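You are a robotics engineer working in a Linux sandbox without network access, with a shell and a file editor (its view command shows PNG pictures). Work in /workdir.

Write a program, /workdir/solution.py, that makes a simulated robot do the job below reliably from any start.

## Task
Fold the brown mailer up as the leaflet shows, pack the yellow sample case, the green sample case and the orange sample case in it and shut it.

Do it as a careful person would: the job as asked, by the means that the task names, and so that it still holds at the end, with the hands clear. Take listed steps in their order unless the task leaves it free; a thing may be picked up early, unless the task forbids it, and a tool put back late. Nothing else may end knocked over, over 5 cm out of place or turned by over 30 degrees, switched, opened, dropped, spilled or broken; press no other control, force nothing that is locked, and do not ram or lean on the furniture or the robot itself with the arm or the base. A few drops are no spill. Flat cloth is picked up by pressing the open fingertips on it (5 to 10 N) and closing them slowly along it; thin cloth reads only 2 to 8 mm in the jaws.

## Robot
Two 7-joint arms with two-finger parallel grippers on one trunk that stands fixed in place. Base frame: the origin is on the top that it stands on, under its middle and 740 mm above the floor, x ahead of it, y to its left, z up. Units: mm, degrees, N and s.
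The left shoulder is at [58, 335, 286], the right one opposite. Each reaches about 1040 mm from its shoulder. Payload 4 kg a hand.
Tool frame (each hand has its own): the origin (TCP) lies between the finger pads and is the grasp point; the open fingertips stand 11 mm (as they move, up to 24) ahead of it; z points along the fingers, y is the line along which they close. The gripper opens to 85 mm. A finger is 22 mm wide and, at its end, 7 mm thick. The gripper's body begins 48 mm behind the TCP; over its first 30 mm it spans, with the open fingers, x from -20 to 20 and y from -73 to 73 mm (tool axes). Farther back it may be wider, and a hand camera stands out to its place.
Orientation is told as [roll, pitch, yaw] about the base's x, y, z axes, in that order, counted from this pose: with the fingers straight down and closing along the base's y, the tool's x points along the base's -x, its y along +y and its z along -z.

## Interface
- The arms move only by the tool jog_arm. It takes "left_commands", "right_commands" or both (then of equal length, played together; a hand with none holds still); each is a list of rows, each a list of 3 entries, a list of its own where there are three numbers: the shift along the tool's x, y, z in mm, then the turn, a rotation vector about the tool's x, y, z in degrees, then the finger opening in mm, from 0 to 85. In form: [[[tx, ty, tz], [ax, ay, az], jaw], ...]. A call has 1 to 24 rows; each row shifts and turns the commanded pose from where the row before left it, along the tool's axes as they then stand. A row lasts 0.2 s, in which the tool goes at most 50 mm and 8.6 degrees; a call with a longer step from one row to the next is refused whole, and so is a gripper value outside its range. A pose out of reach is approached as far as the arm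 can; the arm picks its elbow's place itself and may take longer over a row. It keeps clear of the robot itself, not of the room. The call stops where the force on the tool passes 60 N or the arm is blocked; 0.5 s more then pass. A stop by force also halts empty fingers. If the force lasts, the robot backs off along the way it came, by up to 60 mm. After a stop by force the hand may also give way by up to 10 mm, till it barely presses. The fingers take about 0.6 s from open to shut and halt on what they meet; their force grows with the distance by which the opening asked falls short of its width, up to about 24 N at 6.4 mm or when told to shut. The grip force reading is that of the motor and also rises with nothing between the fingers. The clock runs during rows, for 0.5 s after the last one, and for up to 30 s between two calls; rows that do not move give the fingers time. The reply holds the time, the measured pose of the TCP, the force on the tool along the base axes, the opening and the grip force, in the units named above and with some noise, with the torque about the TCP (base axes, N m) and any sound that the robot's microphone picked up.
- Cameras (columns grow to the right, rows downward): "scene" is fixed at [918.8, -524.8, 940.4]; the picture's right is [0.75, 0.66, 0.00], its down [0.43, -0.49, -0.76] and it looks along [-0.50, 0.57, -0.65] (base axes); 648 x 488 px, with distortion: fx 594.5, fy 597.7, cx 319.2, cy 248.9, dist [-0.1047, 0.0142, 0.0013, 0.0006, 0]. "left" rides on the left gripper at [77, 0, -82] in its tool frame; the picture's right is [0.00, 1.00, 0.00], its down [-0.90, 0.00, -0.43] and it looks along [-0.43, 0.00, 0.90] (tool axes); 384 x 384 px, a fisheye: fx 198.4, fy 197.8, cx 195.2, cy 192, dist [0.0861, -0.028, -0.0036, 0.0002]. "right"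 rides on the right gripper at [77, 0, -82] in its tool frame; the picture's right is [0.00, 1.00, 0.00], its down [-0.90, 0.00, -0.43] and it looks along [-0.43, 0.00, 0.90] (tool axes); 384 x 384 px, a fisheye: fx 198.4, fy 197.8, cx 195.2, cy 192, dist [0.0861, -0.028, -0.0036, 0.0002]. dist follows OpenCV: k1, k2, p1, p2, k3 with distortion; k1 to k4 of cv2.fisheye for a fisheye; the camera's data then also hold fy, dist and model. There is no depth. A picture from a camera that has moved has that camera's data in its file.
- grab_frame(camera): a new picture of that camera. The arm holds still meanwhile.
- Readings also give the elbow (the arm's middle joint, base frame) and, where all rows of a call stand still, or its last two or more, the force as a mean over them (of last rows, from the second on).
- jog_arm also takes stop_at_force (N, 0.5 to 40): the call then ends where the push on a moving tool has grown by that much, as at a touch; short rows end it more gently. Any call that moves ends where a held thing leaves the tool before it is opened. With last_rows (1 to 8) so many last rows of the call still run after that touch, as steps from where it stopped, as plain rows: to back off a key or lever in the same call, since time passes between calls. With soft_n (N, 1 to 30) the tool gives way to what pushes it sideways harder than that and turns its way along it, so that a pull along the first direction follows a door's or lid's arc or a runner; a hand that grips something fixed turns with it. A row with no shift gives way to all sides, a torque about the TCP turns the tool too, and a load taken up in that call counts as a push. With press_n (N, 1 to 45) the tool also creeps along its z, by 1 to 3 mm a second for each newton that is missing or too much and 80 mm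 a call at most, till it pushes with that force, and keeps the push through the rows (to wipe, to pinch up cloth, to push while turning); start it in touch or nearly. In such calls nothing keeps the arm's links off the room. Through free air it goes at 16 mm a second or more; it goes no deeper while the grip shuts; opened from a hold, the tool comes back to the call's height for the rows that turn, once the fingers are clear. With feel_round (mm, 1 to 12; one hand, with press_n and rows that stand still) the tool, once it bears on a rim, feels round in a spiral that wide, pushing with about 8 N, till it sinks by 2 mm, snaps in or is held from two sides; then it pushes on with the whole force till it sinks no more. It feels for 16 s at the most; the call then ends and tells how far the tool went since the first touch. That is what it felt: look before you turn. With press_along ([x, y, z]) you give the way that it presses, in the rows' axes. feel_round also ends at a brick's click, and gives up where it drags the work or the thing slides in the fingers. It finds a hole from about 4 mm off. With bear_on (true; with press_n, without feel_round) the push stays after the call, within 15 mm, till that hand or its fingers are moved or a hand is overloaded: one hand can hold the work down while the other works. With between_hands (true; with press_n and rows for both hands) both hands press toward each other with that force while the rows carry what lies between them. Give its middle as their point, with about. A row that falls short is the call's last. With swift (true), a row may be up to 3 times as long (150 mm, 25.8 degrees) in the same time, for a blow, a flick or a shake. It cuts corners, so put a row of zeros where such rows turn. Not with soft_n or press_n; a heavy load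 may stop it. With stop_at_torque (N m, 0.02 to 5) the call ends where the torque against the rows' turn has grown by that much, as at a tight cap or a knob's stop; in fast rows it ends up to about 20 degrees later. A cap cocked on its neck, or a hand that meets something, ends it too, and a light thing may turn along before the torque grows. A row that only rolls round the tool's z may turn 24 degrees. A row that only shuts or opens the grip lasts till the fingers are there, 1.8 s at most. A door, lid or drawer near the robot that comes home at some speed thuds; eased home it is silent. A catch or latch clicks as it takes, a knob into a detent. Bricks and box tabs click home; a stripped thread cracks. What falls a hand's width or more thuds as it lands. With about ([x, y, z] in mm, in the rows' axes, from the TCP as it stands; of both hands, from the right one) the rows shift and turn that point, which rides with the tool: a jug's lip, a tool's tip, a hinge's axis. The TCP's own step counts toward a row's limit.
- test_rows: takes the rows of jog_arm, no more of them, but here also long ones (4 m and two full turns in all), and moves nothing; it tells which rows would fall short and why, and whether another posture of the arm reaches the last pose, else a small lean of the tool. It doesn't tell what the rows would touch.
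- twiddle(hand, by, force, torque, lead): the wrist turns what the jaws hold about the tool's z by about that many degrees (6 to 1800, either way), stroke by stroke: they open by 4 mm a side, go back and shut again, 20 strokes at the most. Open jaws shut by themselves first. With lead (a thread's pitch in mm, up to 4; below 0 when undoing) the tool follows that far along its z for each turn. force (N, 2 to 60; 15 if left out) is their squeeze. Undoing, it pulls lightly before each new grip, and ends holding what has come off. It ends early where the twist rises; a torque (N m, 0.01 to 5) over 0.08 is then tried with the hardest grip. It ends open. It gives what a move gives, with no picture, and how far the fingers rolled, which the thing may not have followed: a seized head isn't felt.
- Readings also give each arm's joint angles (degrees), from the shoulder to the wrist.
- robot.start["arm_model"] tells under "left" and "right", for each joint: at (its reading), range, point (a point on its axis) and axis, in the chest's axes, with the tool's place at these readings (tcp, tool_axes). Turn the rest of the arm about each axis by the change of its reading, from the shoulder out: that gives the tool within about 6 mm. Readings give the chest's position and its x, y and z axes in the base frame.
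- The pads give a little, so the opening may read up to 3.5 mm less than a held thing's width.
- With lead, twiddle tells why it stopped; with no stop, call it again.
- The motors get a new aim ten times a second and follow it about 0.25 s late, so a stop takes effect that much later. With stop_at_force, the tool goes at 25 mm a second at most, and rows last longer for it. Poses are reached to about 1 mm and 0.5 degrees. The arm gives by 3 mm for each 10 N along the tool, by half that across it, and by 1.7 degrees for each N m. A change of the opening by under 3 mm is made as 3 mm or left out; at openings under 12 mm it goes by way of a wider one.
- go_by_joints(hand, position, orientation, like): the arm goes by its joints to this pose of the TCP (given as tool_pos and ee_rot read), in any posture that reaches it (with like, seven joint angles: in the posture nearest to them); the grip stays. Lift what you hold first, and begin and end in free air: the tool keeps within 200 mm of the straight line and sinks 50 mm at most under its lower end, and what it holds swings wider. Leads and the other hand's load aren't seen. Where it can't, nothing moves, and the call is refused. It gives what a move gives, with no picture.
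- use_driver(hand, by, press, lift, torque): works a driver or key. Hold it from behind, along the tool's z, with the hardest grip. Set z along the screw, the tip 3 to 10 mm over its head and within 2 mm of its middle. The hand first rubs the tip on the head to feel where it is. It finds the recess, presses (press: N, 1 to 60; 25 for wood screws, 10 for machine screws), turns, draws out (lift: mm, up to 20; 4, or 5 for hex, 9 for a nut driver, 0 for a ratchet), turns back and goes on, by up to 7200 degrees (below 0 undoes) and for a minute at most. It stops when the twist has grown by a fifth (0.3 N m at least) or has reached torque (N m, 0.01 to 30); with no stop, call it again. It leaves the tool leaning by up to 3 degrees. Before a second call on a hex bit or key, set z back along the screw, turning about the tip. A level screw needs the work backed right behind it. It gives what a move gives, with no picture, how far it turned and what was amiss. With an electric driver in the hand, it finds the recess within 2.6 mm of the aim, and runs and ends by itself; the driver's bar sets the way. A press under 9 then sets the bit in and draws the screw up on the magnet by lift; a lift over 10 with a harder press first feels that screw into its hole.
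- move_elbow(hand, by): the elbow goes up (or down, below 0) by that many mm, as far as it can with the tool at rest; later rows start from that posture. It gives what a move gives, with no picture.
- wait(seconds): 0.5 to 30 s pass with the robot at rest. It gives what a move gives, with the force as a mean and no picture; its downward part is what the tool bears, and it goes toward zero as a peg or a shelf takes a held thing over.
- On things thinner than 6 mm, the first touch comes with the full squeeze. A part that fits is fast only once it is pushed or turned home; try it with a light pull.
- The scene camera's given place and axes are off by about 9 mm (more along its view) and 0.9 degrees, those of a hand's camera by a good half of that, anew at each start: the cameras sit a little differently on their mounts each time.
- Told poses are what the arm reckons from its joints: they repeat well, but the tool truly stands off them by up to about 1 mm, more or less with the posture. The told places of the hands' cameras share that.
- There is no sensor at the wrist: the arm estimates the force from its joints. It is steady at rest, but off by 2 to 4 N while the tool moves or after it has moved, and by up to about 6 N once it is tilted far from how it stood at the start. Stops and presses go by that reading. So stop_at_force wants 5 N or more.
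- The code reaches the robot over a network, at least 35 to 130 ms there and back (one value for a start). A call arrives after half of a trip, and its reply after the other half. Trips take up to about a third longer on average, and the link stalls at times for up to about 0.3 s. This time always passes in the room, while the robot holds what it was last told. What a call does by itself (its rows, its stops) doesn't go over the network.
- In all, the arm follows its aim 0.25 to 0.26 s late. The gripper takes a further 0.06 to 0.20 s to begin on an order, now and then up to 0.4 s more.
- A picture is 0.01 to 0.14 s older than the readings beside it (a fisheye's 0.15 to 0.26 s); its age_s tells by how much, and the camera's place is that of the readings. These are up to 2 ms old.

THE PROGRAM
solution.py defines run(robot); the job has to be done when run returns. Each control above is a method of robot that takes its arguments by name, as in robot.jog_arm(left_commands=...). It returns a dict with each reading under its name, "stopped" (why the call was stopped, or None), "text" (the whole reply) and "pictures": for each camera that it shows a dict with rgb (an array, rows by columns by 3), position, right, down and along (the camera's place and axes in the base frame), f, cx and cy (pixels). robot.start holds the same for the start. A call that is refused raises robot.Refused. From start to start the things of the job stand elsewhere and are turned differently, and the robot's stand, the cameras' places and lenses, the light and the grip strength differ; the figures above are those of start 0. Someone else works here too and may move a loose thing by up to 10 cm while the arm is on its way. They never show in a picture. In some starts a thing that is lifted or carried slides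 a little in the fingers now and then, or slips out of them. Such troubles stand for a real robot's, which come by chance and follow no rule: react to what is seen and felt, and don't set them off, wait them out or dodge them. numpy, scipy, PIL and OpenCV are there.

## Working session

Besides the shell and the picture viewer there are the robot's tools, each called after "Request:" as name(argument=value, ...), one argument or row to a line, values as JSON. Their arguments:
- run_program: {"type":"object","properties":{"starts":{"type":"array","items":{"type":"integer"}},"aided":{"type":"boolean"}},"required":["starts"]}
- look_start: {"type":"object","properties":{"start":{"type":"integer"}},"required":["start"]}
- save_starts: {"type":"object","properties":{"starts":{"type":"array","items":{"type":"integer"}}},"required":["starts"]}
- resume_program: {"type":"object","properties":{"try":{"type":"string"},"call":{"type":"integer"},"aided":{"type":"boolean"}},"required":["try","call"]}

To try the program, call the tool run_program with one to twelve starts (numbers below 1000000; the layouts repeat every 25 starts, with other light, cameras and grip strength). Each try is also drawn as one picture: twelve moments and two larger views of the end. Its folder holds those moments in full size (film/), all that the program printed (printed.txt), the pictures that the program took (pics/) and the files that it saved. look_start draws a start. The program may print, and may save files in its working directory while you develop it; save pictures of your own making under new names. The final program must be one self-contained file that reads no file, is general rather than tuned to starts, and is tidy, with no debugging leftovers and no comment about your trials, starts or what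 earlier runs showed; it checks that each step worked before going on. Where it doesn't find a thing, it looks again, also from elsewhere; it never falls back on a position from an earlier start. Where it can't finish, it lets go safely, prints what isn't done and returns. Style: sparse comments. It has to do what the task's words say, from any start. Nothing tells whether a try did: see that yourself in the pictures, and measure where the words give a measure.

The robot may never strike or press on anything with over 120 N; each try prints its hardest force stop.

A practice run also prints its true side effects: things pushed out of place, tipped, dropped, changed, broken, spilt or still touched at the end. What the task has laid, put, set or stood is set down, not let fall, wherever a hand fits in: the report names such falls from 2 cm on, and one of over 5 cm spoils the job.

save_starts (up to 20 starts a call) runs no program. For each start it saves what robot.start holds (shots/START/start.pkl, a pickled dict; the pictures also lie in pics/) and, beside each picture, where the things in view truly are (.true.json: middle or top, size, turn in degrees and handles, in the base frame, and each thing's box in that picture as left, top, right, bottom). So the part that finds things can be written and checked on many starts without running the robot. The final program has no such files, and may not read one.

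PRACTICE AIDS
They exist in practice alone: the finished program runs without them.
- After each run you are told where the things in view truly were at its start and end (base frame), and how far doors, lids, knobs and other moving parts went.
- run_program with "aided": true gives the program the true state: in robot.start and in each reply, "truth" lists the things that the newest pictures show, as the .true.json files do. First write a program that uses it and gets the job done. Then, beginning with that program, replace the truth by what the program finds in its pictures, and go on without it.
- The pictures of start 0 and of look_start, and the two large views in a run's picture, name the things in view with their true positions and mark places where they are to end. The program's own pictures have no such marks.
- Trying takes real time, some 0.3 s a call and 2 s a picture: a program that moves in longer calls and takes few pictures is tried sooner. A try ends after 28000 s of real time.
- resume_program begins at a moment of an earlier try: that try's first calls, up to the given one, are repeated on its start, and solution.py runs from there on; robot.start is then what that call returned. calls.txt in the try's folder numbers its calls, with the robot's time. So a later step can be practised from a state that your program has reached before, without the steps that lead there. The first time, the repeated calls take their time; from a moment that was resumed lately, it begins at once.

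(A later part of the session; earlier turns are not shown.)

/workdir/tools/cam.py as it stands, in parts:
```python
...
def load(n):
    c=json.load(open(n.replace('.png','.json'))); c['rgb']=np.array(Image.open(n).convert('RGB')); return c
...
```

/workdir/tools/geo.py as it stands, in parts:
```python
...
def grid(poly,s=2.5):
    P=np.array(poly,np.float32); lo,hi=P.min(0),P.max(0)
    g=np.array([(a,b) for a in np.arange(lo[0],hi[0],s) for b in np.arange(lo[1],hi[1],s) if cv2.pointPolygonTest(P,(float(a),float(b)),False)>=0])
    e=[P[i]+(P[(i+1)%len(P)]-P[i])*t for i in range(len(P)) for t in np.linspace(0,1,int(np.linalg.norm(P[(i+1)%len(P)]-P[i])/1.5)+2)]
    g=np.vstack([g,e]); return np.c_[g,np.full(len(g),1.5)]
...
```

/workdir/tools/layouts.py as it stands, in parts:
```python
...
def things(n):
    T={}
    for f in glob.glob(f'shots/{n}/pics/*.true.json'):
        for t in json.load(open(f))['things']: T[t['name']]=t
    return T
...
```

View /workdir/view/a.png

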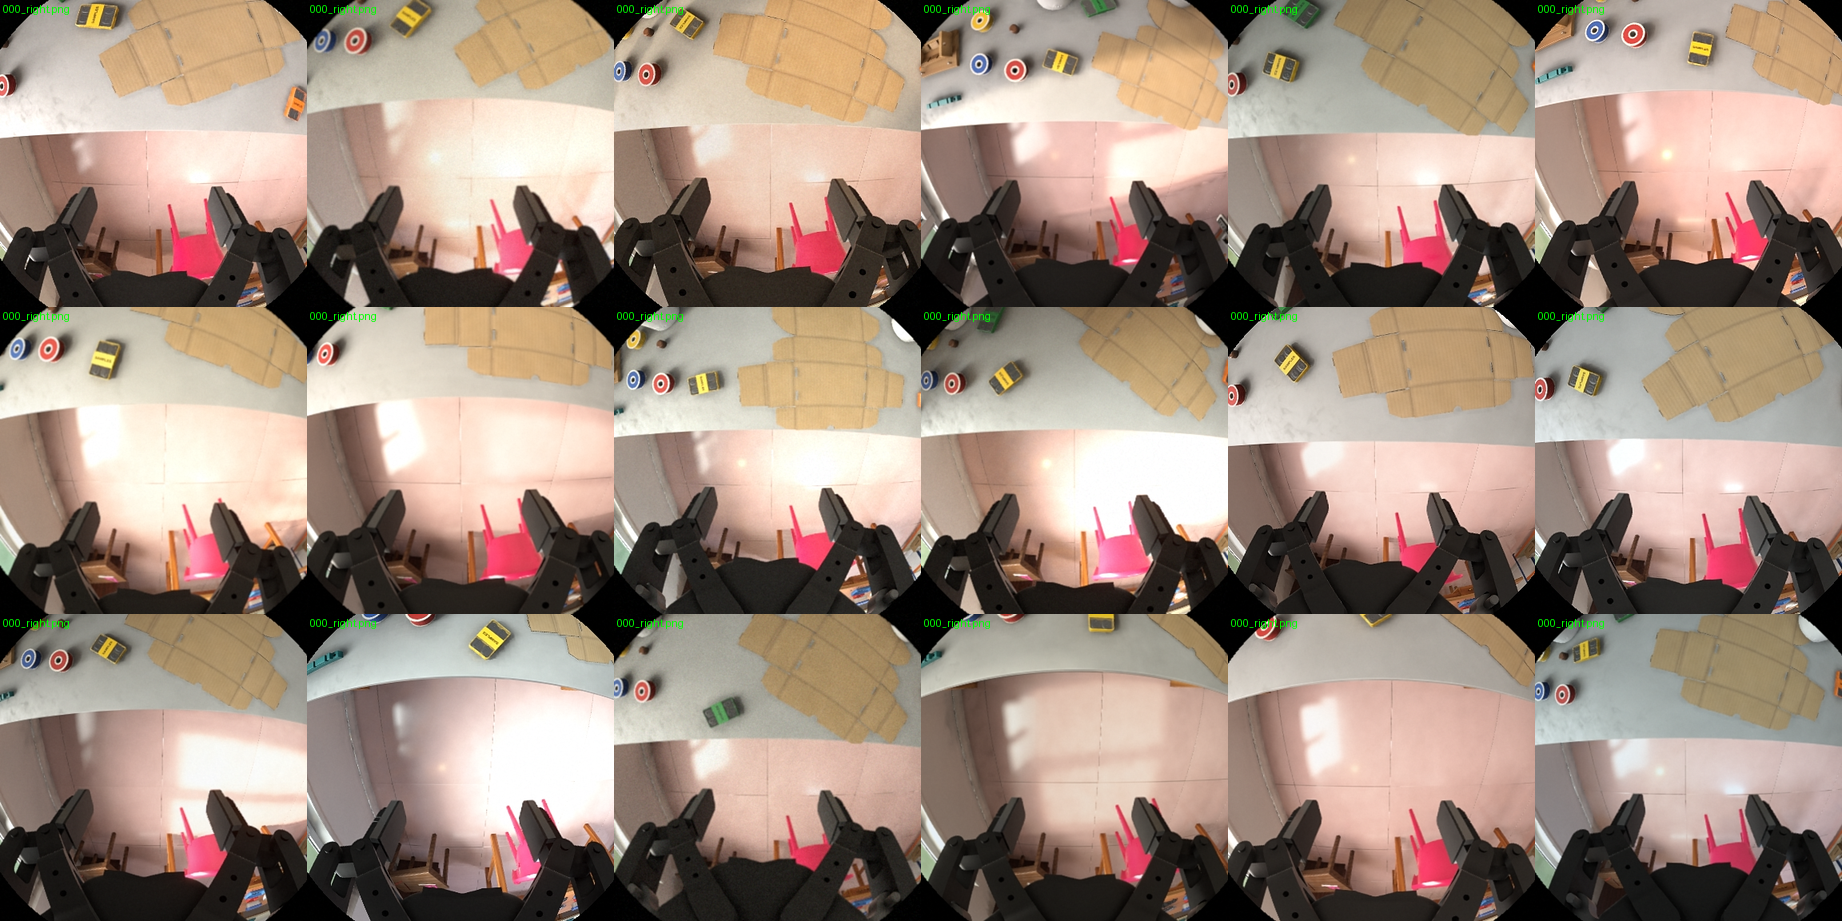

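```bash
mkdir -p /workdir/src && cd /workdir/src && cat > 1_base.py <<'E'
"""Folds the mailer, packs the three sample cases in it and shuts it.

A frame is [x, y, turn] on the table; in the mailer's, f points to its front and r to the left.
A pose is [f, r, z, yaw, lean_f, lean_r, jaw] of the fingertips; NaN keeps a value as it is.
"""
import math

import cv2
import numpy as np
from scipy.optimize import least_squares
from scipy.spatial.transform import Rotation

LEFT, RIGHT = 1, -1
HANDS = {LEFT: "left", RIGHT: "right"}
BASE = np.zeros(3)
DOWN = np.diag([-1.0, 1.0, -1.0])
SHOULDERS = {hand: np.array([58.0, 335.0 * hand, 286.0]) for hand in HANDS}


class Failed(Exception):
    pass


# ---------------------------------------------------------------- geometry

def sind(a):
    return math.sin(math.radians(a))


def cosd(a):
    return math.cos(math.radians(a))


def atand(y, x):
    return math.degrees(math.atan2(y, x))


def wrap(a):
    return (a + 180) % 360 - 180


def rot2(a):
    return np.array([[cosd(a), -sind(a)], [sind(a), cosd(a)]])


def rot3(vector):
    return cv2.Rodrigues(np.radians(np.array(vector, float)))[0]


def place(frame, points):
    out = np.array(points, float)
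    out[..., :2] = out[..., :2] @ rot2(frame[2]).T + frame[:2]
    return out


def inverse(frame):
    return np.array([*-rot2(-frame[2]) @ frame[:2], -frame[2]])


def at(f=None, r=None, z=None, yaw=None, lean=(None, None), jaw=None):
    return np.array([f, r, z, yaw, *lean, jaw], float)


def in_base(frame, pose):
    return at(*place(frame, pose[:3]), pose[3] + frame[2], rot2(frame[2]) @ pose[4:6], pose[6])


def axes(pose):
    return rot3([-pose[5], pose[4], 0]) @ rot3([0, 0, pose[3]]) @ DOWN


def tip_length(jaw):
    return math.sqrt(57.5 ** 2 - (jaw / 2 - 5.7) ** 2) - 33.2


def tcp(pose):
    return pose[:3] - axes(pose)[:, 2] * tip_length(pose[6])


def pose_from(tip, tool, like):
    up = -tool[:, 2]
    level = max(math.hypot(*up[:2]), 1e-9)
    lean = up[:2] / level * atand(level, up[2])
    upright = rot3([lean[1], -lean[0], 0]) @ tool @ DOWN
    return at(*tip, like[3] + wrap(atand(upright[1, 0], upright[0, 0]) - like[3]), lean, like[6])


def wrist(hand, pose):
    """From the shoulder to the wrist."""
    return tcp(pose) - axes(pose)[:, 2] * 309.5 - SHOULDERS[hand]


def in_reach(hand, pose):
    return 262 < np.linalg.norm(wrist(hand, pose)) < 715


def gripper_parts(pose):
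    """Points that fill the fingers, the knuckles, the body, the camera and the wrist."""
    gap, wide = pose[6] / 2, 63 + pose[6] * 0.15
    boxes = [(-11, 11, s * gap, s * (gap + 12), 0, 38) for s in (1, -1)]
    boxes += [(-17, 17, s * max(gap - 12, 0), s * min(gap + 40, wide), 40, 70) for s in (1, -1)]
    boxes += [(-22, 22, -wide, wide, 70, 100), (-57, 45, -42, 42, 110, 150),
              (45, 100, -22, 22, 108, 142), (-42, 42, -42, 42, 150, 380)]
    tool, parts = axes(pose) * [1, 1, -1], []
    for box in boxes:
        spans = [np.linspace(a, b, 2 + int(abs(b - a) / 24)) for a, b in zip(box[::2], box[1::2])]
        parts.append(np.stack(np.meshgrid(*spans), -1).reshape(-1, 3) @ tool.T + pose[:3])
    return parts


# ---------------------------------------------------------------- motion

class Arms:
    def __init__(self, robot):
        self.robot, self.reply = robot, robot.start
        self.frame, self.heard = BASE, ""
        self.aim = {hand: at(0, 0, 0, 0, (0, 0), min(85, self.gap(hand))) for hand in HANDS}
        self.aim = {hand: self.measured(hand) for hand in HANDS}

    def call(self, control, **arguments):
        self.reply = getattr(self.robot, control)(**arguments)
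        self.heard += str(self.reply.get("heard") or "")
        return self.reply

    def gap(self, hand):
        return self.reply[HANDS[hand] + "_finger_gap"]

    def measured(self, hand):
        name, aim = HANDS[hand], self.aim[hand]
        tool = Rotation.from_euler("xyz", self.reply[name + "_ee_rot"], degrees=True).as_matrix() @ DOWN
        return pose_from(self.reply[name + "_tool_pos"] + tool[:, 2] * tip_length(aim[6]), tool, aim)

    def now(self, hand):
        return in_base(inverse(self.frame), self.aim[hand])

    @staticmethod
    def rows(poses):
        return [[(axes(a).T @ (tcp(b) - tcp(a))).tolist(),
                 Rotation.from_matrix(axes(a).T @ axes(b)).as_rotvec(degrees=True).tolist(), float(b[6])]
                for a, b in zip(poses, poses[1:])]

    def path(self, ways, step, turn):
        here = {hand: self.now(hand) for hand in ways}
        path = []
        for i in range(max(map(len, ways.values()))):
            shift = {hand: np.nan_to_num(way[i] - here[hand]) if i < len(way) else np.zeros(7)
                     for hand, way in ways.items()}
            count = max(max(np.linalg.norm(d[:3]) / step, np.linalg.norm(d[3:6]) / turn) for d in shift.values())
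            count = max(1, math.ceil(count - 1e-6))
            path += [{hand: in_base(self.frame, here[hand] + shift[hand] * k / count) for hand in ways}
                     for k in range(1, count + 1)]
            here = {hand: here[hand] + shift[hand] for hand in ways}
        return path

    def move(self, ways, step=40, turn=8, dwell=0, touch=None):
        """Moves the hands through their lists of poses; False if a touch or a loss cut that short."""
        path = self.path(ways, step, turn)
        path += path[-1:] * dwell
        options = {"stop_at_force": touch} if touch else {}
        for i in range(0, len(path), 24):
            part = path[i:i + 24]
            rows = {HANDS[hand] + "_commands": self.rows([self.aim[hand]] + [p[hand] for p in part]) for hand in ways}
            stopped = self.call("jog_arm", **rows, **options)["stopped"]
            self.aim.update(part[-1])
            off = max(np.linalg.norm(self.measured(hand)[:3] - self.aim[hand][:3]) for hand in ways)
            if stopped or off > 20:
                self.aim.update({hand: self.measured(hand) for hand in ways})
                if stopped and (touch or "held thing" in stopped):
                    return False
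                raise Failed(stopped or "an arm fell short of its aim")
        return True

    def go(self, hand, *way, **options):
        return self.move({hand: way}, **options)

    def can_go(self, hand, *way):
        poses = [self.aim[hand]] + [in_base(self.frame, pose) for pose in way]
        reply = self.robot.test_rows(**{HANDS[hand] + "_commands": self.rows(poses)})
        return "short" not in reply["text"]

    def swing(self, hand, pose):
        """Goes by the joints, into the plain posture with the elbow up."""
        pose = in_base(self.frame, pose)
        x, y, _ = wrist(hand, pose)
        first = -hand * atand(y, x)
        self.call("go_by_joints", hand=HANDS[hand], position=tcp(pose).tolist(),
                  orientation=Rotation.from_matrix(axes(pose) @ DOWN).as_euler("xyz", degrees=True).tolist(),
                  like=[first, 20, 0, 90, 0, 70, 180 - first - hand * pose[3]])
        self.aim[hand] = pose
        if self.reply["stopped"]:
            self.aim[hand] = self.measured(hand)
            raise Failed(self.reply["stopped"])

E
cat > 2_vision.py <<'E'

# ---------------------------------------------------------------- vision

def rectangle(f0, f1, r0, r1):
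    return [(f0, r0), (f1, r0), (f1, r1), (f0, r1)]


def mailer_panels():
    """name: (parent, a point of the crease, the direction away from it, outline when flat)"""
    flap = [(-222, 82), (-262, 82), (-273, 77), (-278, 66)]
    panels = {
        "floor": (None, None, None, rectangle(-54, 54, -98, 98)),
        "front": ("floor", (54, 0), (1, 0), rectangle(54, 117.8, -95, 95)),
        "back": ("floor", (-54, 0), (-1, 0), rectangle(-117, -54, -95, 95)),
        "lid": ("back", (-117, 0), (-1, 0), rectangle(-222, -117, -87, 87)),
        "flap": ("lid", (-222, 0), (-1, 0), flap + [(f, -r) for f, r in flap[::-1]]),
    }
    for name, parent, crease, outline in (
            ("front ear", "front", 95, [(117.8, 95), (117.8, 127), (99, 145), (56, 145), (56, 95)]),
            ("back ear", "back", 95, [(-117, 95), (-117, 127), (-99, 145), (-56, 145), (-56, 95)]),
            ("wing", "lid", 87, [(-121, 87), (-132, 109), (-147, 128), (-163, 142), (-199, 142), (-217, 87)]),
            ("outer", "floor", 98, rectangle(-54, 54, 98, 161.5)),
            ("top", "outer", 161.5, rectangle(-54, 54, 161.5, 168)),
            ("inner", "top", 168, rectangle(-50, 50, 168, 229))):
        for s in HANDS:
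            panels[name, s] = (parent if parent in panels else (parent, s), (0, s * crease), (0, s),
                               [(f, s * r) for f, r in outline])
    return panels


class Body:
    """Hinged panels of one thickness. The first of its channels outshines the second more than on the table."""

    def __init__(self, panels, thickness, channels):
        self.panels, self.half, self.channels = panels, thickness / 2, channels
        self.frame, self.angles, self.rims = np.zeros(3), {}, {}
        for name, (*_, outline) in panels.items():
            corners = np.array(outline, float)
            self.rims[name] = np.vstack([np.linspace(a, b, 1 + int(np.linalg.norm(b - a) / 6), endpoint=False)
                                         for a, b in zip(corners, np.roll(corners, -1, 0))])
        self.ends = np.cumsum([len(rim) for rim in self.rims.values()])
        self.after = np.concatenate([np.roll(part, -1) for part in np.split(np.arange(self.ends[-1]), self.ends[:-1])])

    def points(self, face=0):
        """The panels' rims in the base frame, on the lower face (-1), the upper (1) or midway."""
        moves, out = {}, []
        for name, (parent, crease, away, _) in self.panels.items():
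            turn, shift = moves.get(parent, (np.eye(3), np.array([0, 0, self.half])))
            if self.angles.get(name):
                fold = rot3(np.array([away[1], -away[0], 0]) * self.angles[name])
                turn, shift = turn @ fold, shift + turn @ (np.eye(3) - fold)[:, :2] @ crease
            moves[name] = turn, shift
            out.append(self.rims[name] @ turn[:, :2].T + turn[:, 2] * face * self.half + shift)
        return place(self.frame, np.vstack(out))

    def cover(self, project, shape, zoom=1):
        mask = np.zeros((shape[0] * zoom, shape[1] * zoom), np.uint8)
        for face in (-1, 0, 1):
            pixels = np.round(((project(self.points(face)) + 0.5) * zoom - 0.5) * 16).astype(np.int32)
            for rim in np.split(pixels, self.ends[:-1]):
                cv2.fillPoly(mask, [rim], 1, shift=4)
        return mask


def sample(image, pixels, blend=cv2.INTER_LINEAR):
    return cv2.remap(image, pixels.astype(np.float32), None, blend)


class View:
    """A picture of a hand's camera. The mount is that camera's error: three turns, three shifts."""

    def __init__(self, picture, mount, own, other):
        self.picture, self.mount = picture, mount
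        self.axes = np.array([picture[k] for k in ("right", "down", "along")])
        self.rgb = cv2.GaussianBlur(picture["rgb"].astype(np.float32), (0, 0), 0.7) + 4
        self.clear = np.zeros(self.rgb.shape[:2], np.uint8)
        cv2.circle(self.clear, (int(picture["cx"]), int(picture["cy"])), int(picture["f"] * 1.06), 1, -1)
        for part in gripper_parts(own)[:5] + gripper_parts(other):
            part = part[(part - picture["position"]) @ self.axes[2] > 15]
            if len(part):
                hull = cv2.convexHull(self.project(part).astype(np.int32))
                cv2.fillPoly(self.clear, [hull], 0)
        self.clear = cv2.erode(self.clear, np.ones((9, 9), np.uint8), borderValue=0)
        log = np.log(self.rgb)
        tint = np.dstack([log[..., 0] - log[..., 1], log[..., 1] - log[..., 2], log[..., 1]])
        seen = tint[(self.clear > 0) & (self.rgb.min(2) > 45) & (self.rgb.max(2) < 250)]
        grey = seen[seen[:, 1] < np.percentile(seen[:, 1], 12) + 0.1]
        grey = grey[grey[:, 0] < np.percentile(grey[:, 0], 20) + 0.08]
        self.tint = tint - np.median(grey, 0)

    def project(self, points):
        p = self.picture
        q = (points - p["position"]) @ (rot3(self.mount[:3]) @ self.axes).T + self.mount[3:]
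        out = np.hypot(q[..., 0], q[..., 1]) + 1e-9
        angle = np.arctan2(out, q[..., 2])
        scale = angle * np.polyval([*p["dist"][::-1], 1], np.minimum(angle, 1.15) ** 2) / out
        return q[..., :2] * scale[..., None] * [p["f"], p["fy"]] + [p["cx"], p["cy"]]


class Grid:
    """Cells on the table; rows run along y and columns along x."""

    def __init__(self, x0, x1, y0, y1, cell):
        self.corner, self.cell = np.array([x0, y0], float), cell
        self.xy = np.stack(np.meshgrid(np.arange(x0, x1, cell), np.arange(y0, y1, cell)), -1).astype(float)
        self.shape = self.xy.shape[:2]

    def project(self, points):
        return (points[..., :2] - self.corner) / self.cell

    def read(self, image, points):
        col, row = np.round(self.project(points)).astype(int).T
        return image[row.clip(0, self.shape[0] - 1), col.clip(0, self.shape[1] - 1)]

    def lay(self, view, image, z):
        """The image as if all that it shows lay at height z, and where the view is clear."""
        pixels = view.project(np.dstack([self.xy, np.full(self.shape, z)]))
        return sample(image, pixels), sample(view.clear, pixels, cv2.INTER_NEAREST) > 0

    def mosaic(self, views, feature, z):
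        total, weight = 0, 1e-9
        for view in views:
            image, clear = self.lay(view, feature(view.tint).astype(np.float32), z)
            near = clear / (np.sum((self.xy - view.picture["position"][:2]) ** 2, -1) / 9e4 + 1) ** 2
            total, weight = total + image * near, weight + near
        return (total / weight).astype(np.float32)

    def search(self, images, pattern, radius, turns):
        """The frame in which pattern(f, r), one weight for each image, scores best."""
        n = int(radius / self.cell)
        offsets = np.stack(np.meshgrid(*[np.arange(-n, n + 1) * self.cell] * 2), -1)
        best = -np.inf, None
        for turn in turns:
            weights = pattern(*np.moveaxis(offsets @ rot2(turn), -1, 0))
            score = sum(cv2.filter2D(image, -1, w.astype(np.float32), borderType=cv2.BORDER_CONSTANT)
                        for image, w in zip(images, weights))
            if score.max() > best[0]:
                best = score.max(), np.array([*self.xy.reshape(-1, 2)[score.argmax()], turn])
        return best


TABLE = Grid(-200, 600, -600, 700, 5)


def is_card(tint):
    return (tint[..., 1] > 0.13) & (tint[..., 0] > -0.05) & (tint[..., 2] > -2.2)


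def find_edges(body, view, span):
    """Rim segments on the body's outline, their normals, and how far along these the picture has them."""
    pixels = view.project(body.points())
    middle, along = (pixels + pixels[body.after]) / 2, pixels[body.after] - pixels
    length = np.linalg.norm(along, axis=1)
    normal = along[:, ::-1] * [1, -1] / (length[:, None] + 1e-9)
    thick = np.abs(np.sum((view.project(body.points(1)) - pixels) * normal, 1))
    cover = body.cover(view.project, view.clear.shape, 2)

    def covered(distances):
        probes = middle[:, None] + normal[:, None] * distances[..., None]
        return sample(cover, probes * 2 + 0.5, cv2.INTER_NEAREST).any(1)

    beyond = thick[:, None] + [1.2, 2.5, 4]
    normal[covered(beyond)] *= -1
    keep = ~covered(beyond) & covered(-beyond[:, 1:2]) & (length > 0.8)
    steps = np.arange(-span - 3, span + 3.1, 0.5)
    probes = middle[:, None] + normal[:, None] * (thick[:, None] + steps)[..., None]
    keep &= sample(view.clear, probes, cv2.INTER_NEAREST).all(1)
    high, low = np.moveaxis(sample(view.rgb, probes)[..., body.channels], -1, 0)
    fall = cv2.filter2D(np.log(high / low), -1, np.array([[1.0] * 5 + [0] * 3 + [-1.0] * 5]) / 5)[:, 6:-6]
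    best = np.argmax(np.minimum(fall, 0.2) + fall / 20 - np.abs(steps[6:-6]) * 0.04 / span, 1)
    rows = np.arange(len(best))[:, None]
    window = best[:, None] + np.arange(13)
    high, low = high[rows, window], low[rows, window]
    # This mix of the two channels is zero on the background, however bright that is.
    share = high - low * (high[:, -2:].sum(1) / low[:, -2:].sum(1))[:, None]
    share = np.maximum.accumulate(share[:, ::-1], 1)
    inside = np.clip(share / np.maximum(share[:, -1:], 1e-3) * 2 - 0.5, 0, 1).sum(1)
    found = keep & (fall[rows[:, 0], best] > 0.09)
    offset = steps[best] + (inside - 0.5) * 0.5
    return np.flatnonzero(found), normal[found], (np.sum(middle * normal, 1) + offset)[found], keep.sum()


def fit(body, views, hinges=(), mounts=(), spans=(10, 5, 3, 2)):
    """Fits the body's frame, these hinges and these cameras' mounts; gives the share of the outline that fits."""
    def assign(x):
        body.frame = x[:3].copy()
        body.angles.update(zip(hinges, x[3:]))
        for mount, values in zip(mounts, x[3 + len(hinges):].reshape(-1, 6)):
            mount[:] = values

    def misses():
        points, out = body.points(), []
        for view, (index, normal, target, _) in zip(views, edges):
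            middle = (view.project(points[index]) + view.project(points[body.after[index]])) / 2
            out.append(np.sum(middle * normal, 1) - target)
        return np.concatenate(out)

    def cost(x, soft):
        assign(x)
        miss = misses()
        return np.r_[np.sign(miss) * soft * np.sqrt(np.log1p((miss / soft) ** 2)), (x - prior) / spread]

    x = np.r_[body.frame, [body.angles.get(name, 0) for name in hinges], np.ravel(mounts)]
    prior = np.r_[x[:3 + len(hinges)], np.zeros(6 * len(mounts))]
    spread = np.r_[20, 20, 8, [12] * len(hinges), ([0.4] * 3 + [3] * 3) * len(mounts)]
    for span in spans:
        edges = [find_edges(body, view, span) for view in views]
        x = least_squares(cost, x, x_scale=spread, args=(span / 3,), max_nfev=8).x
        assign(x)
    return np.sum(np.abs(misses()) < 1.5) / max(sum(edge[3] for edge in edges), 20)


def find_blank(mailer, views):
    mailer.frame, mailer.angles = BASE, {}
    local = Grid(-320, 321, -320, 321, 5)
    inside = mailer.cover(local.project, local.shape)
    weights = (2.0 * inside - cv2.dilate(inside, np.ones((11, 11), np.uint8))) / inside.sum()
    card = TABLE.mosaic(views, lambda tint: is_card(tint) * 2 - 1, 3)
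    score, mailer.frame = TABLE.search([card], lambda f, r: [local.read(weights, np.dstack([f, r])).T],
                                       320, range(-180, 180, 4))
    return score > 0.6


def find_table_edge(views, blank):
    """A frame on the table's edge in front of the blank; its f points out over the edge."""
    images = []
    for view in views:
        free = view.clear * (1 - cv2.dilate(is_card(view.tint).astype(np.uint8), np.ones((5, 5), np.uint8)))
        images.append(np.dstack([view.tint * [1, 0, 0.3], free]).astype(np.float32))

    def best(turns, distances):
        found = []
        lines = np.stack(np.meshgrid(distances, np.arange(-400, 400, 8), [0]), -1)[:, :, 0]
        kernel = np.zeros((1, 1 + 2 * int(9 / (distances[1] - distances[0]))))
        kernel[0] = np.sign(np.arange(kernel.size) - kernel.size // 2) * 2 / kernel.size
        for turn in turns:
            total, count = 0, 40
            for view, image in zip(views, images):
                strip = sample(image, view.project(place([*blank[:2], turn], lines)))
                free = cv2.erode(strip[..., 3], np.ones(kernel.shape, np.uint8)) > 0.99
                step = cv2.filter2D(strip[..., :3], -1, kernel)
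                total, count = total + np.sum(np.tanh(np.linalg.norm(step, axis=2) / 0.15) * free, 0), count + free.sum(0)
            score = total / count
            found.append((score.max(), turn, distances[score.argmax()]))
        return max(found)

    _, turn, distance = best(blank[2] + np.arange(-45, 45, 1.0), np.arange(40, 330, 3.0))
    score, turn, distance = best(turn + np.arange(-1.2, 1.3, 0.15), distance + np.arange(-24, 24, 1.0))
    return np.array([*place([*blank[:2], turn], [distance, 0]), wrap(turn)]) if score > 0.2 else None


CASES = {
    "yellow": ([1, 2], lambda red, yellow: (yellow > 0.55) & (red < 0.33 * yellow) & (red > -0.2)),
    "green": ([1, 0], lambda red, yellow: (red < -0.2) & (yellow > 0.1)),
    "orange": ([0, 2], lambda red, yellow: (red > 0.4) & (red > 0.4 * yellow) & (yellow > 0.45 * red)),
}


def find_case(colour, views, grid):
    """A case shows a coloured band between two dark windows."""
    def pattern(f, r):
        band, whole = (abs(f) < 11) & (abs(r) < 21), (abs(f) < 38) & (abs(r) < 23)
        ends, around = whole & (abs(f) > 15), (abs(f) < 62) & (abs(r) < 47) & ((abs(f) > 46) | (abs(r) > 31))
        return band / band.sum() - around / around.sum(), ends / ends.sum() - around / around.sum()

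    def coloured(tint):
        return CASES[colour][1](tint[..., 0], tint[..., 1])

    def filled(tint):
        return np.maximum(coloured(tint) * 0.7, np.clip(-tint[..., 2] / 0.6, 0, 1))

    band = grid.mosaic(views, coloured, 17)
    near = cv2.dilate(band, np.ones((int(70 / grid.cell),) * 2, np.uint8))
    score, frame = grid.search([band, grid.mosaic(views, filled, 17) * near], pattern, 80, range(0, 180, 6))
    return frame, score

E
cat > /workdir/tools/off.py <<'E'
import sys,glob,json,time,pickle,numpy as np,cv2
from PIL import Image
for f in sorted(glob.glob('/workdir/src/[0-9]_*.py')): exec(compile(open(f).read(),f,'exec'))
sys.path.insert(0,'/workdir/tools')
from layouts import things
class Fake:
    def __init__(s,st): s.start=st
def start_views(n):
    st=pickle.load(open(f'/workdir/shots/{n}/start.pkl','rb')); a=Arms(Fake(st))
    return [View(st['pictures'][HANDS[h]],np.zeros(6),a.aim[h],a.aim[-h]) for h in HANDS]
def draw(view,body=None,span=2,z=2):
    im=view.picture['rgb'].copy(); im[view.clear==0]=im[view.clear==0]//2+np.array([0,0,50],np.uint8)
    im=cv2.resize(im,None,fx=z,fy=z,interpolation=cv2.INTER_CUBIC)
    if body is not None:
        c=body.cover(view.project,view.clear.shape,z); cs,_=cv2.findContours(c,cv2.RETR_LIST,cv2.CHAIN_APPROX_NONE); cv2.drawContours(im,cs,-1,(0,255,255),1)
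        i,n,t,k=find_edges(body,view,span); p=view.project(body.points()); m=((p+p[body.after])/2)[i]; e=t-np.sum(m*n,1)
        for q,d in zip(m+n*e[:,None],e): cv2.circle(im,tuple(np.round((q+.5)*z-.5).astype(int).tolist()),1,(0,200,0) if abs(d)<1.5 else (255,0,0),-1)
    return im
def show(ims,cols=2,name='a'):
    ims=list(ims); ims+=[np.zeros_like(ims[0])]*(-len(ims)%cols)
    Image.fromarray(np.vstack([np.hstack(ims[i:i+cols]) for i in range(0,len(ims),cols)])).save(f'/workdir/view/{name}.png')
def fm(v,n=1): return ' '.join(f'{x:.{n}f}' for x in v)
E
cd /workdir; cat > /tmp/t.py <<'E'
exec(open('/workdir/tools/off.py').read())
ims=[]
for n in range(0,45):
    V=start_views(n); T=things(n); m=Body(mailer_panels(),3,[1,2]); t0=time.time()
    ok=find_blank(m,V); t1=time.time(); b=T['brown mailer']; tr=np.array([*b['centre'][:2],b['yaw']-90]); c=m.frame.copy()
    if not ok: m.frame=tr.copy()
    q=fit(m,V,mounts=[v.mount for v in V]); t2=time.time()
    e=find_table_edge(V,m.frame); t3=time.time()
    print(n,int(ok),fm(wrap(c-tr),0),'|',fm(wrap(m.frame-tr)),f'q={q:.2f} edge',None if e is None else f'{e[0]+(e[1]-90)*math.tan(math.radians(e[2])):.1f} {e[2]:.1f}',f'{t1-t0:.1f} {t2-t1:.1f} {t3-t2:.1f}')
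    if n in(0,7): ims+=[draw(v,m) for v in V]
show(ims)
E
python3 /tmp/t.py
```

```text
0 1 -14 -6 1 | -11.0 -4.5 0.1 q=0.85 edge 389.5 0.4 2.4 1.2 1.1
1 0 7 0 -1 | -0.3 -0.8 -0.1 q=0.89 edge 402.7 0.2 2.5 1.2 1.2
2 0 -4 -2 -2 | -1.6 -2.2 -0.8 q=0.87 edge 400.4 -0.1 2.4 1.0 1.0
3 1 -4 2 0 | -3.2 1.6 0.5 q=0.90 edge 397.0 0.5 2.6 1.1 1.0
4 1 0 -3 0 | -2.6 -3.0 -0.4 q=0.88 edge 398.0 -0.4 2.3 1.0 1.1
5 1 4 -2 1 | 2.3 1.1 -0.4 q=0.86 edge 401.1 0.2 2.4 1.1 1.0
6 0 -2 -3 -2 | -0.8 -0.6 -0.2 q=0.89 edge 400.2 0.1 2.3 1.0 1.0
7 1 11 -4 0 | 4.5 -2.3 -0.1 q=0.85 edge 405.5 -0.1 2.4 1.1 1.0
8 1 -1 -2 0 | -3.1 -2.4 -0.3 q=0.87 edge 399.0 0.4 2.6 1.2 1.2
9 1 3 -1 2 | -2.8 -2.1 -0.0 q=0.88 edge 397.0 -0.2 2.4 0.9 1.0
10 1 -7 -6 0 | -6.0 -8.2 -0.3 q=0.89 edge 396.2 0.2 2.1 1.0 0.9
11 1 10 -2 1 | 6.5 -5.1 0.1 q=0.85 edge 406.3 -0.2 2.0 0.9 0.8
12 1 5 3 1 | 1.6 0.1 -0.4 q=0.87 edge 401.6 0.1 2.1 0.8 0.8
13 0 -4 -6 0 | -3.6 -3.0 -0.2 q=0.89 edge 400.2 0.1 2.4 1.0 1.1
14 1 -3 -1 0 | -0.8 -0.7 -0.3 q=0.89 edge 400.2 0.0 2.5 1.2 1.0
15 1 -2 1 -2 | -4.2 0.2 -0.7 q=0.88 edge 397.1 -0.2 2.2 0.8 0.9
16 0 -2 -4 0 | -0.9 -2.1 -0.4 q=0.88 edge 399.0 0.3 2.1 0.6 0.9
17 1 9 1 2 | 8.7 -2.1 0.2 q=0.88 edge 408.8 0.1 2.1 0.8 0.9
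18 1 -5 -5 -2 | -5.8 -3.6 0.5 q=0.88 edge 394.1 0.2 2.5 1.1 0.8
19 1 -5 -1 1 | -4.6 -1.6 0.3 q=0.88 edge 394.7 0.7 2.1 1.0 0.9
20 1 1 1 0 | -0.1 0.1 -0.7 q=0.84 edge 399.7 -0.7 2.1 1.0 0.7
21 1 -4 -11 1 | -4.5 -4.4 -0.7 q=0.95 edge -1253.0 104.2 2.2 1.0 0.9
22 1 3 -2 3 | 2.3 -1.6 0.2 q=0.87 edge 402.4 -0.1 2.5 1.2 1.1
23 1 7 3 0 | 2.1 0.7 0.2 q=0.87 edge 402.4 0.3 2.3 1.1 1.0
24 0 -4 3 2 | 1.0 3.2 -0.2 q=0.87 edge 402.0 0.1 2.7 1.1 1.1
25 1 -4 -6 1 | -4.1 -3.9 0.1 q=0.86 edge 396.1 0.2 2.7 1.2 1.1
26 0 7 -5 -1 | 2.9 -0.1 -0.4 q=0.85 edge 403.9 -0.2 2.3 0.9 1.0
27 1 -9 -2 -2 | -5.5 -2.4 -0.9 q=0.87 edge 394.6 -0.3 2.3 0.9 0.9
28 1 -9 -3 0 | -6.9 -6.1 0.2 q=0.90 edge 396.5 -0.2 2.3 1.2 1.1
29 1 0 2 0 | 0.6 -0.4 -0.0 q=0.89 edge 401.5 -0.0 2.2 1.0 1.1
30 1 -1 -2 1 | -0.2 -0.5 -0.8 q=0.89 edge 401.1 -0.2 2.5 1.1 1.1
31 0 3 2 2 | 0.9 0.4 -0.6 q=0.86 edge 401.9 -0.3 2.6 1.2 1.1
32 0 -9 1 0 | -6.6 0.5 0.2 q=0.88 edge 394.4 0.2 2.1 0.9 0.9
33 1 4 3 0 | 1.7 -2.2 -0.6 q=0.86 edge 401.7 -0.0 2.2 1.1 1.0
34 1 -7 4 2 | -7.3 1.1 -0.0 q=0.91 edge 393.3 -0.3 2.4 1.2 1.1
35 1 3 -1 0 | 0.5 -3.4 -0.1 q=0.85 edge 400.5 -0.1 2.6 1.3 1.1
36 1 0 -2 1 | 2.7 1.8 -0.8 q=0.81 edge 400.4 -0.3 2.5 1.1 1.1
37 1 -10 -2 1 | -9.5 -2.1 -0.3 q=0.91 edge 391.4 0.0 2.5 1.2 1.1
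38 1 -4 -1 0 | -4.3 -0.6 0.8 q=0.91 edge 396.4 0.9 2.4 0.9 1.0
39 1 2 4 0 | -2.1 -0.7 -0.7 q=0.87 edge 397.3 -0.7 2.6 1.3 1.2
40 0 -2 1 -2 | -1.0 -0.9 -0.6 q=0.83 edge 402.6 0.3 2.5 1.1 0.9
41 0 -2 6 0 | -3.7 4.3 -0.9 q=0.84 edge 398.2 0.3 2.4 1.3 1.1
42 1 -1 1 2 | -1.5 0.9 0.1 q=0.89 edge 398.2 -0.2 2.4 1.1 1.1
43 1 -5 0 -2 | 0.0 1.2 -0.0 q=0.88 edge 401.0 -0.0 2.5 0.9 1.1
44 0 -5 -1 1 | -3.1 -2.4 0.6 q=0.87 edge 397.2 0.7 2.3 1.1 1.0/workdir/src/2_vision.py:169: RuntimeWarning: invalid value encountered in divide
  fall = cv2.filter2D(np.log(high / low), -1, np.array([[1.0] * 5 + [0] * 3 + [-1.0] * 5]) / 5)[:, 6:-6]
/workdir/src/2_vision.py:175: RuntimeWarning: invalid value encountered in divide
  share = high - low * (high[:, -2:].sum(1) / low[:, -2:].sum(1))[:, None]
```

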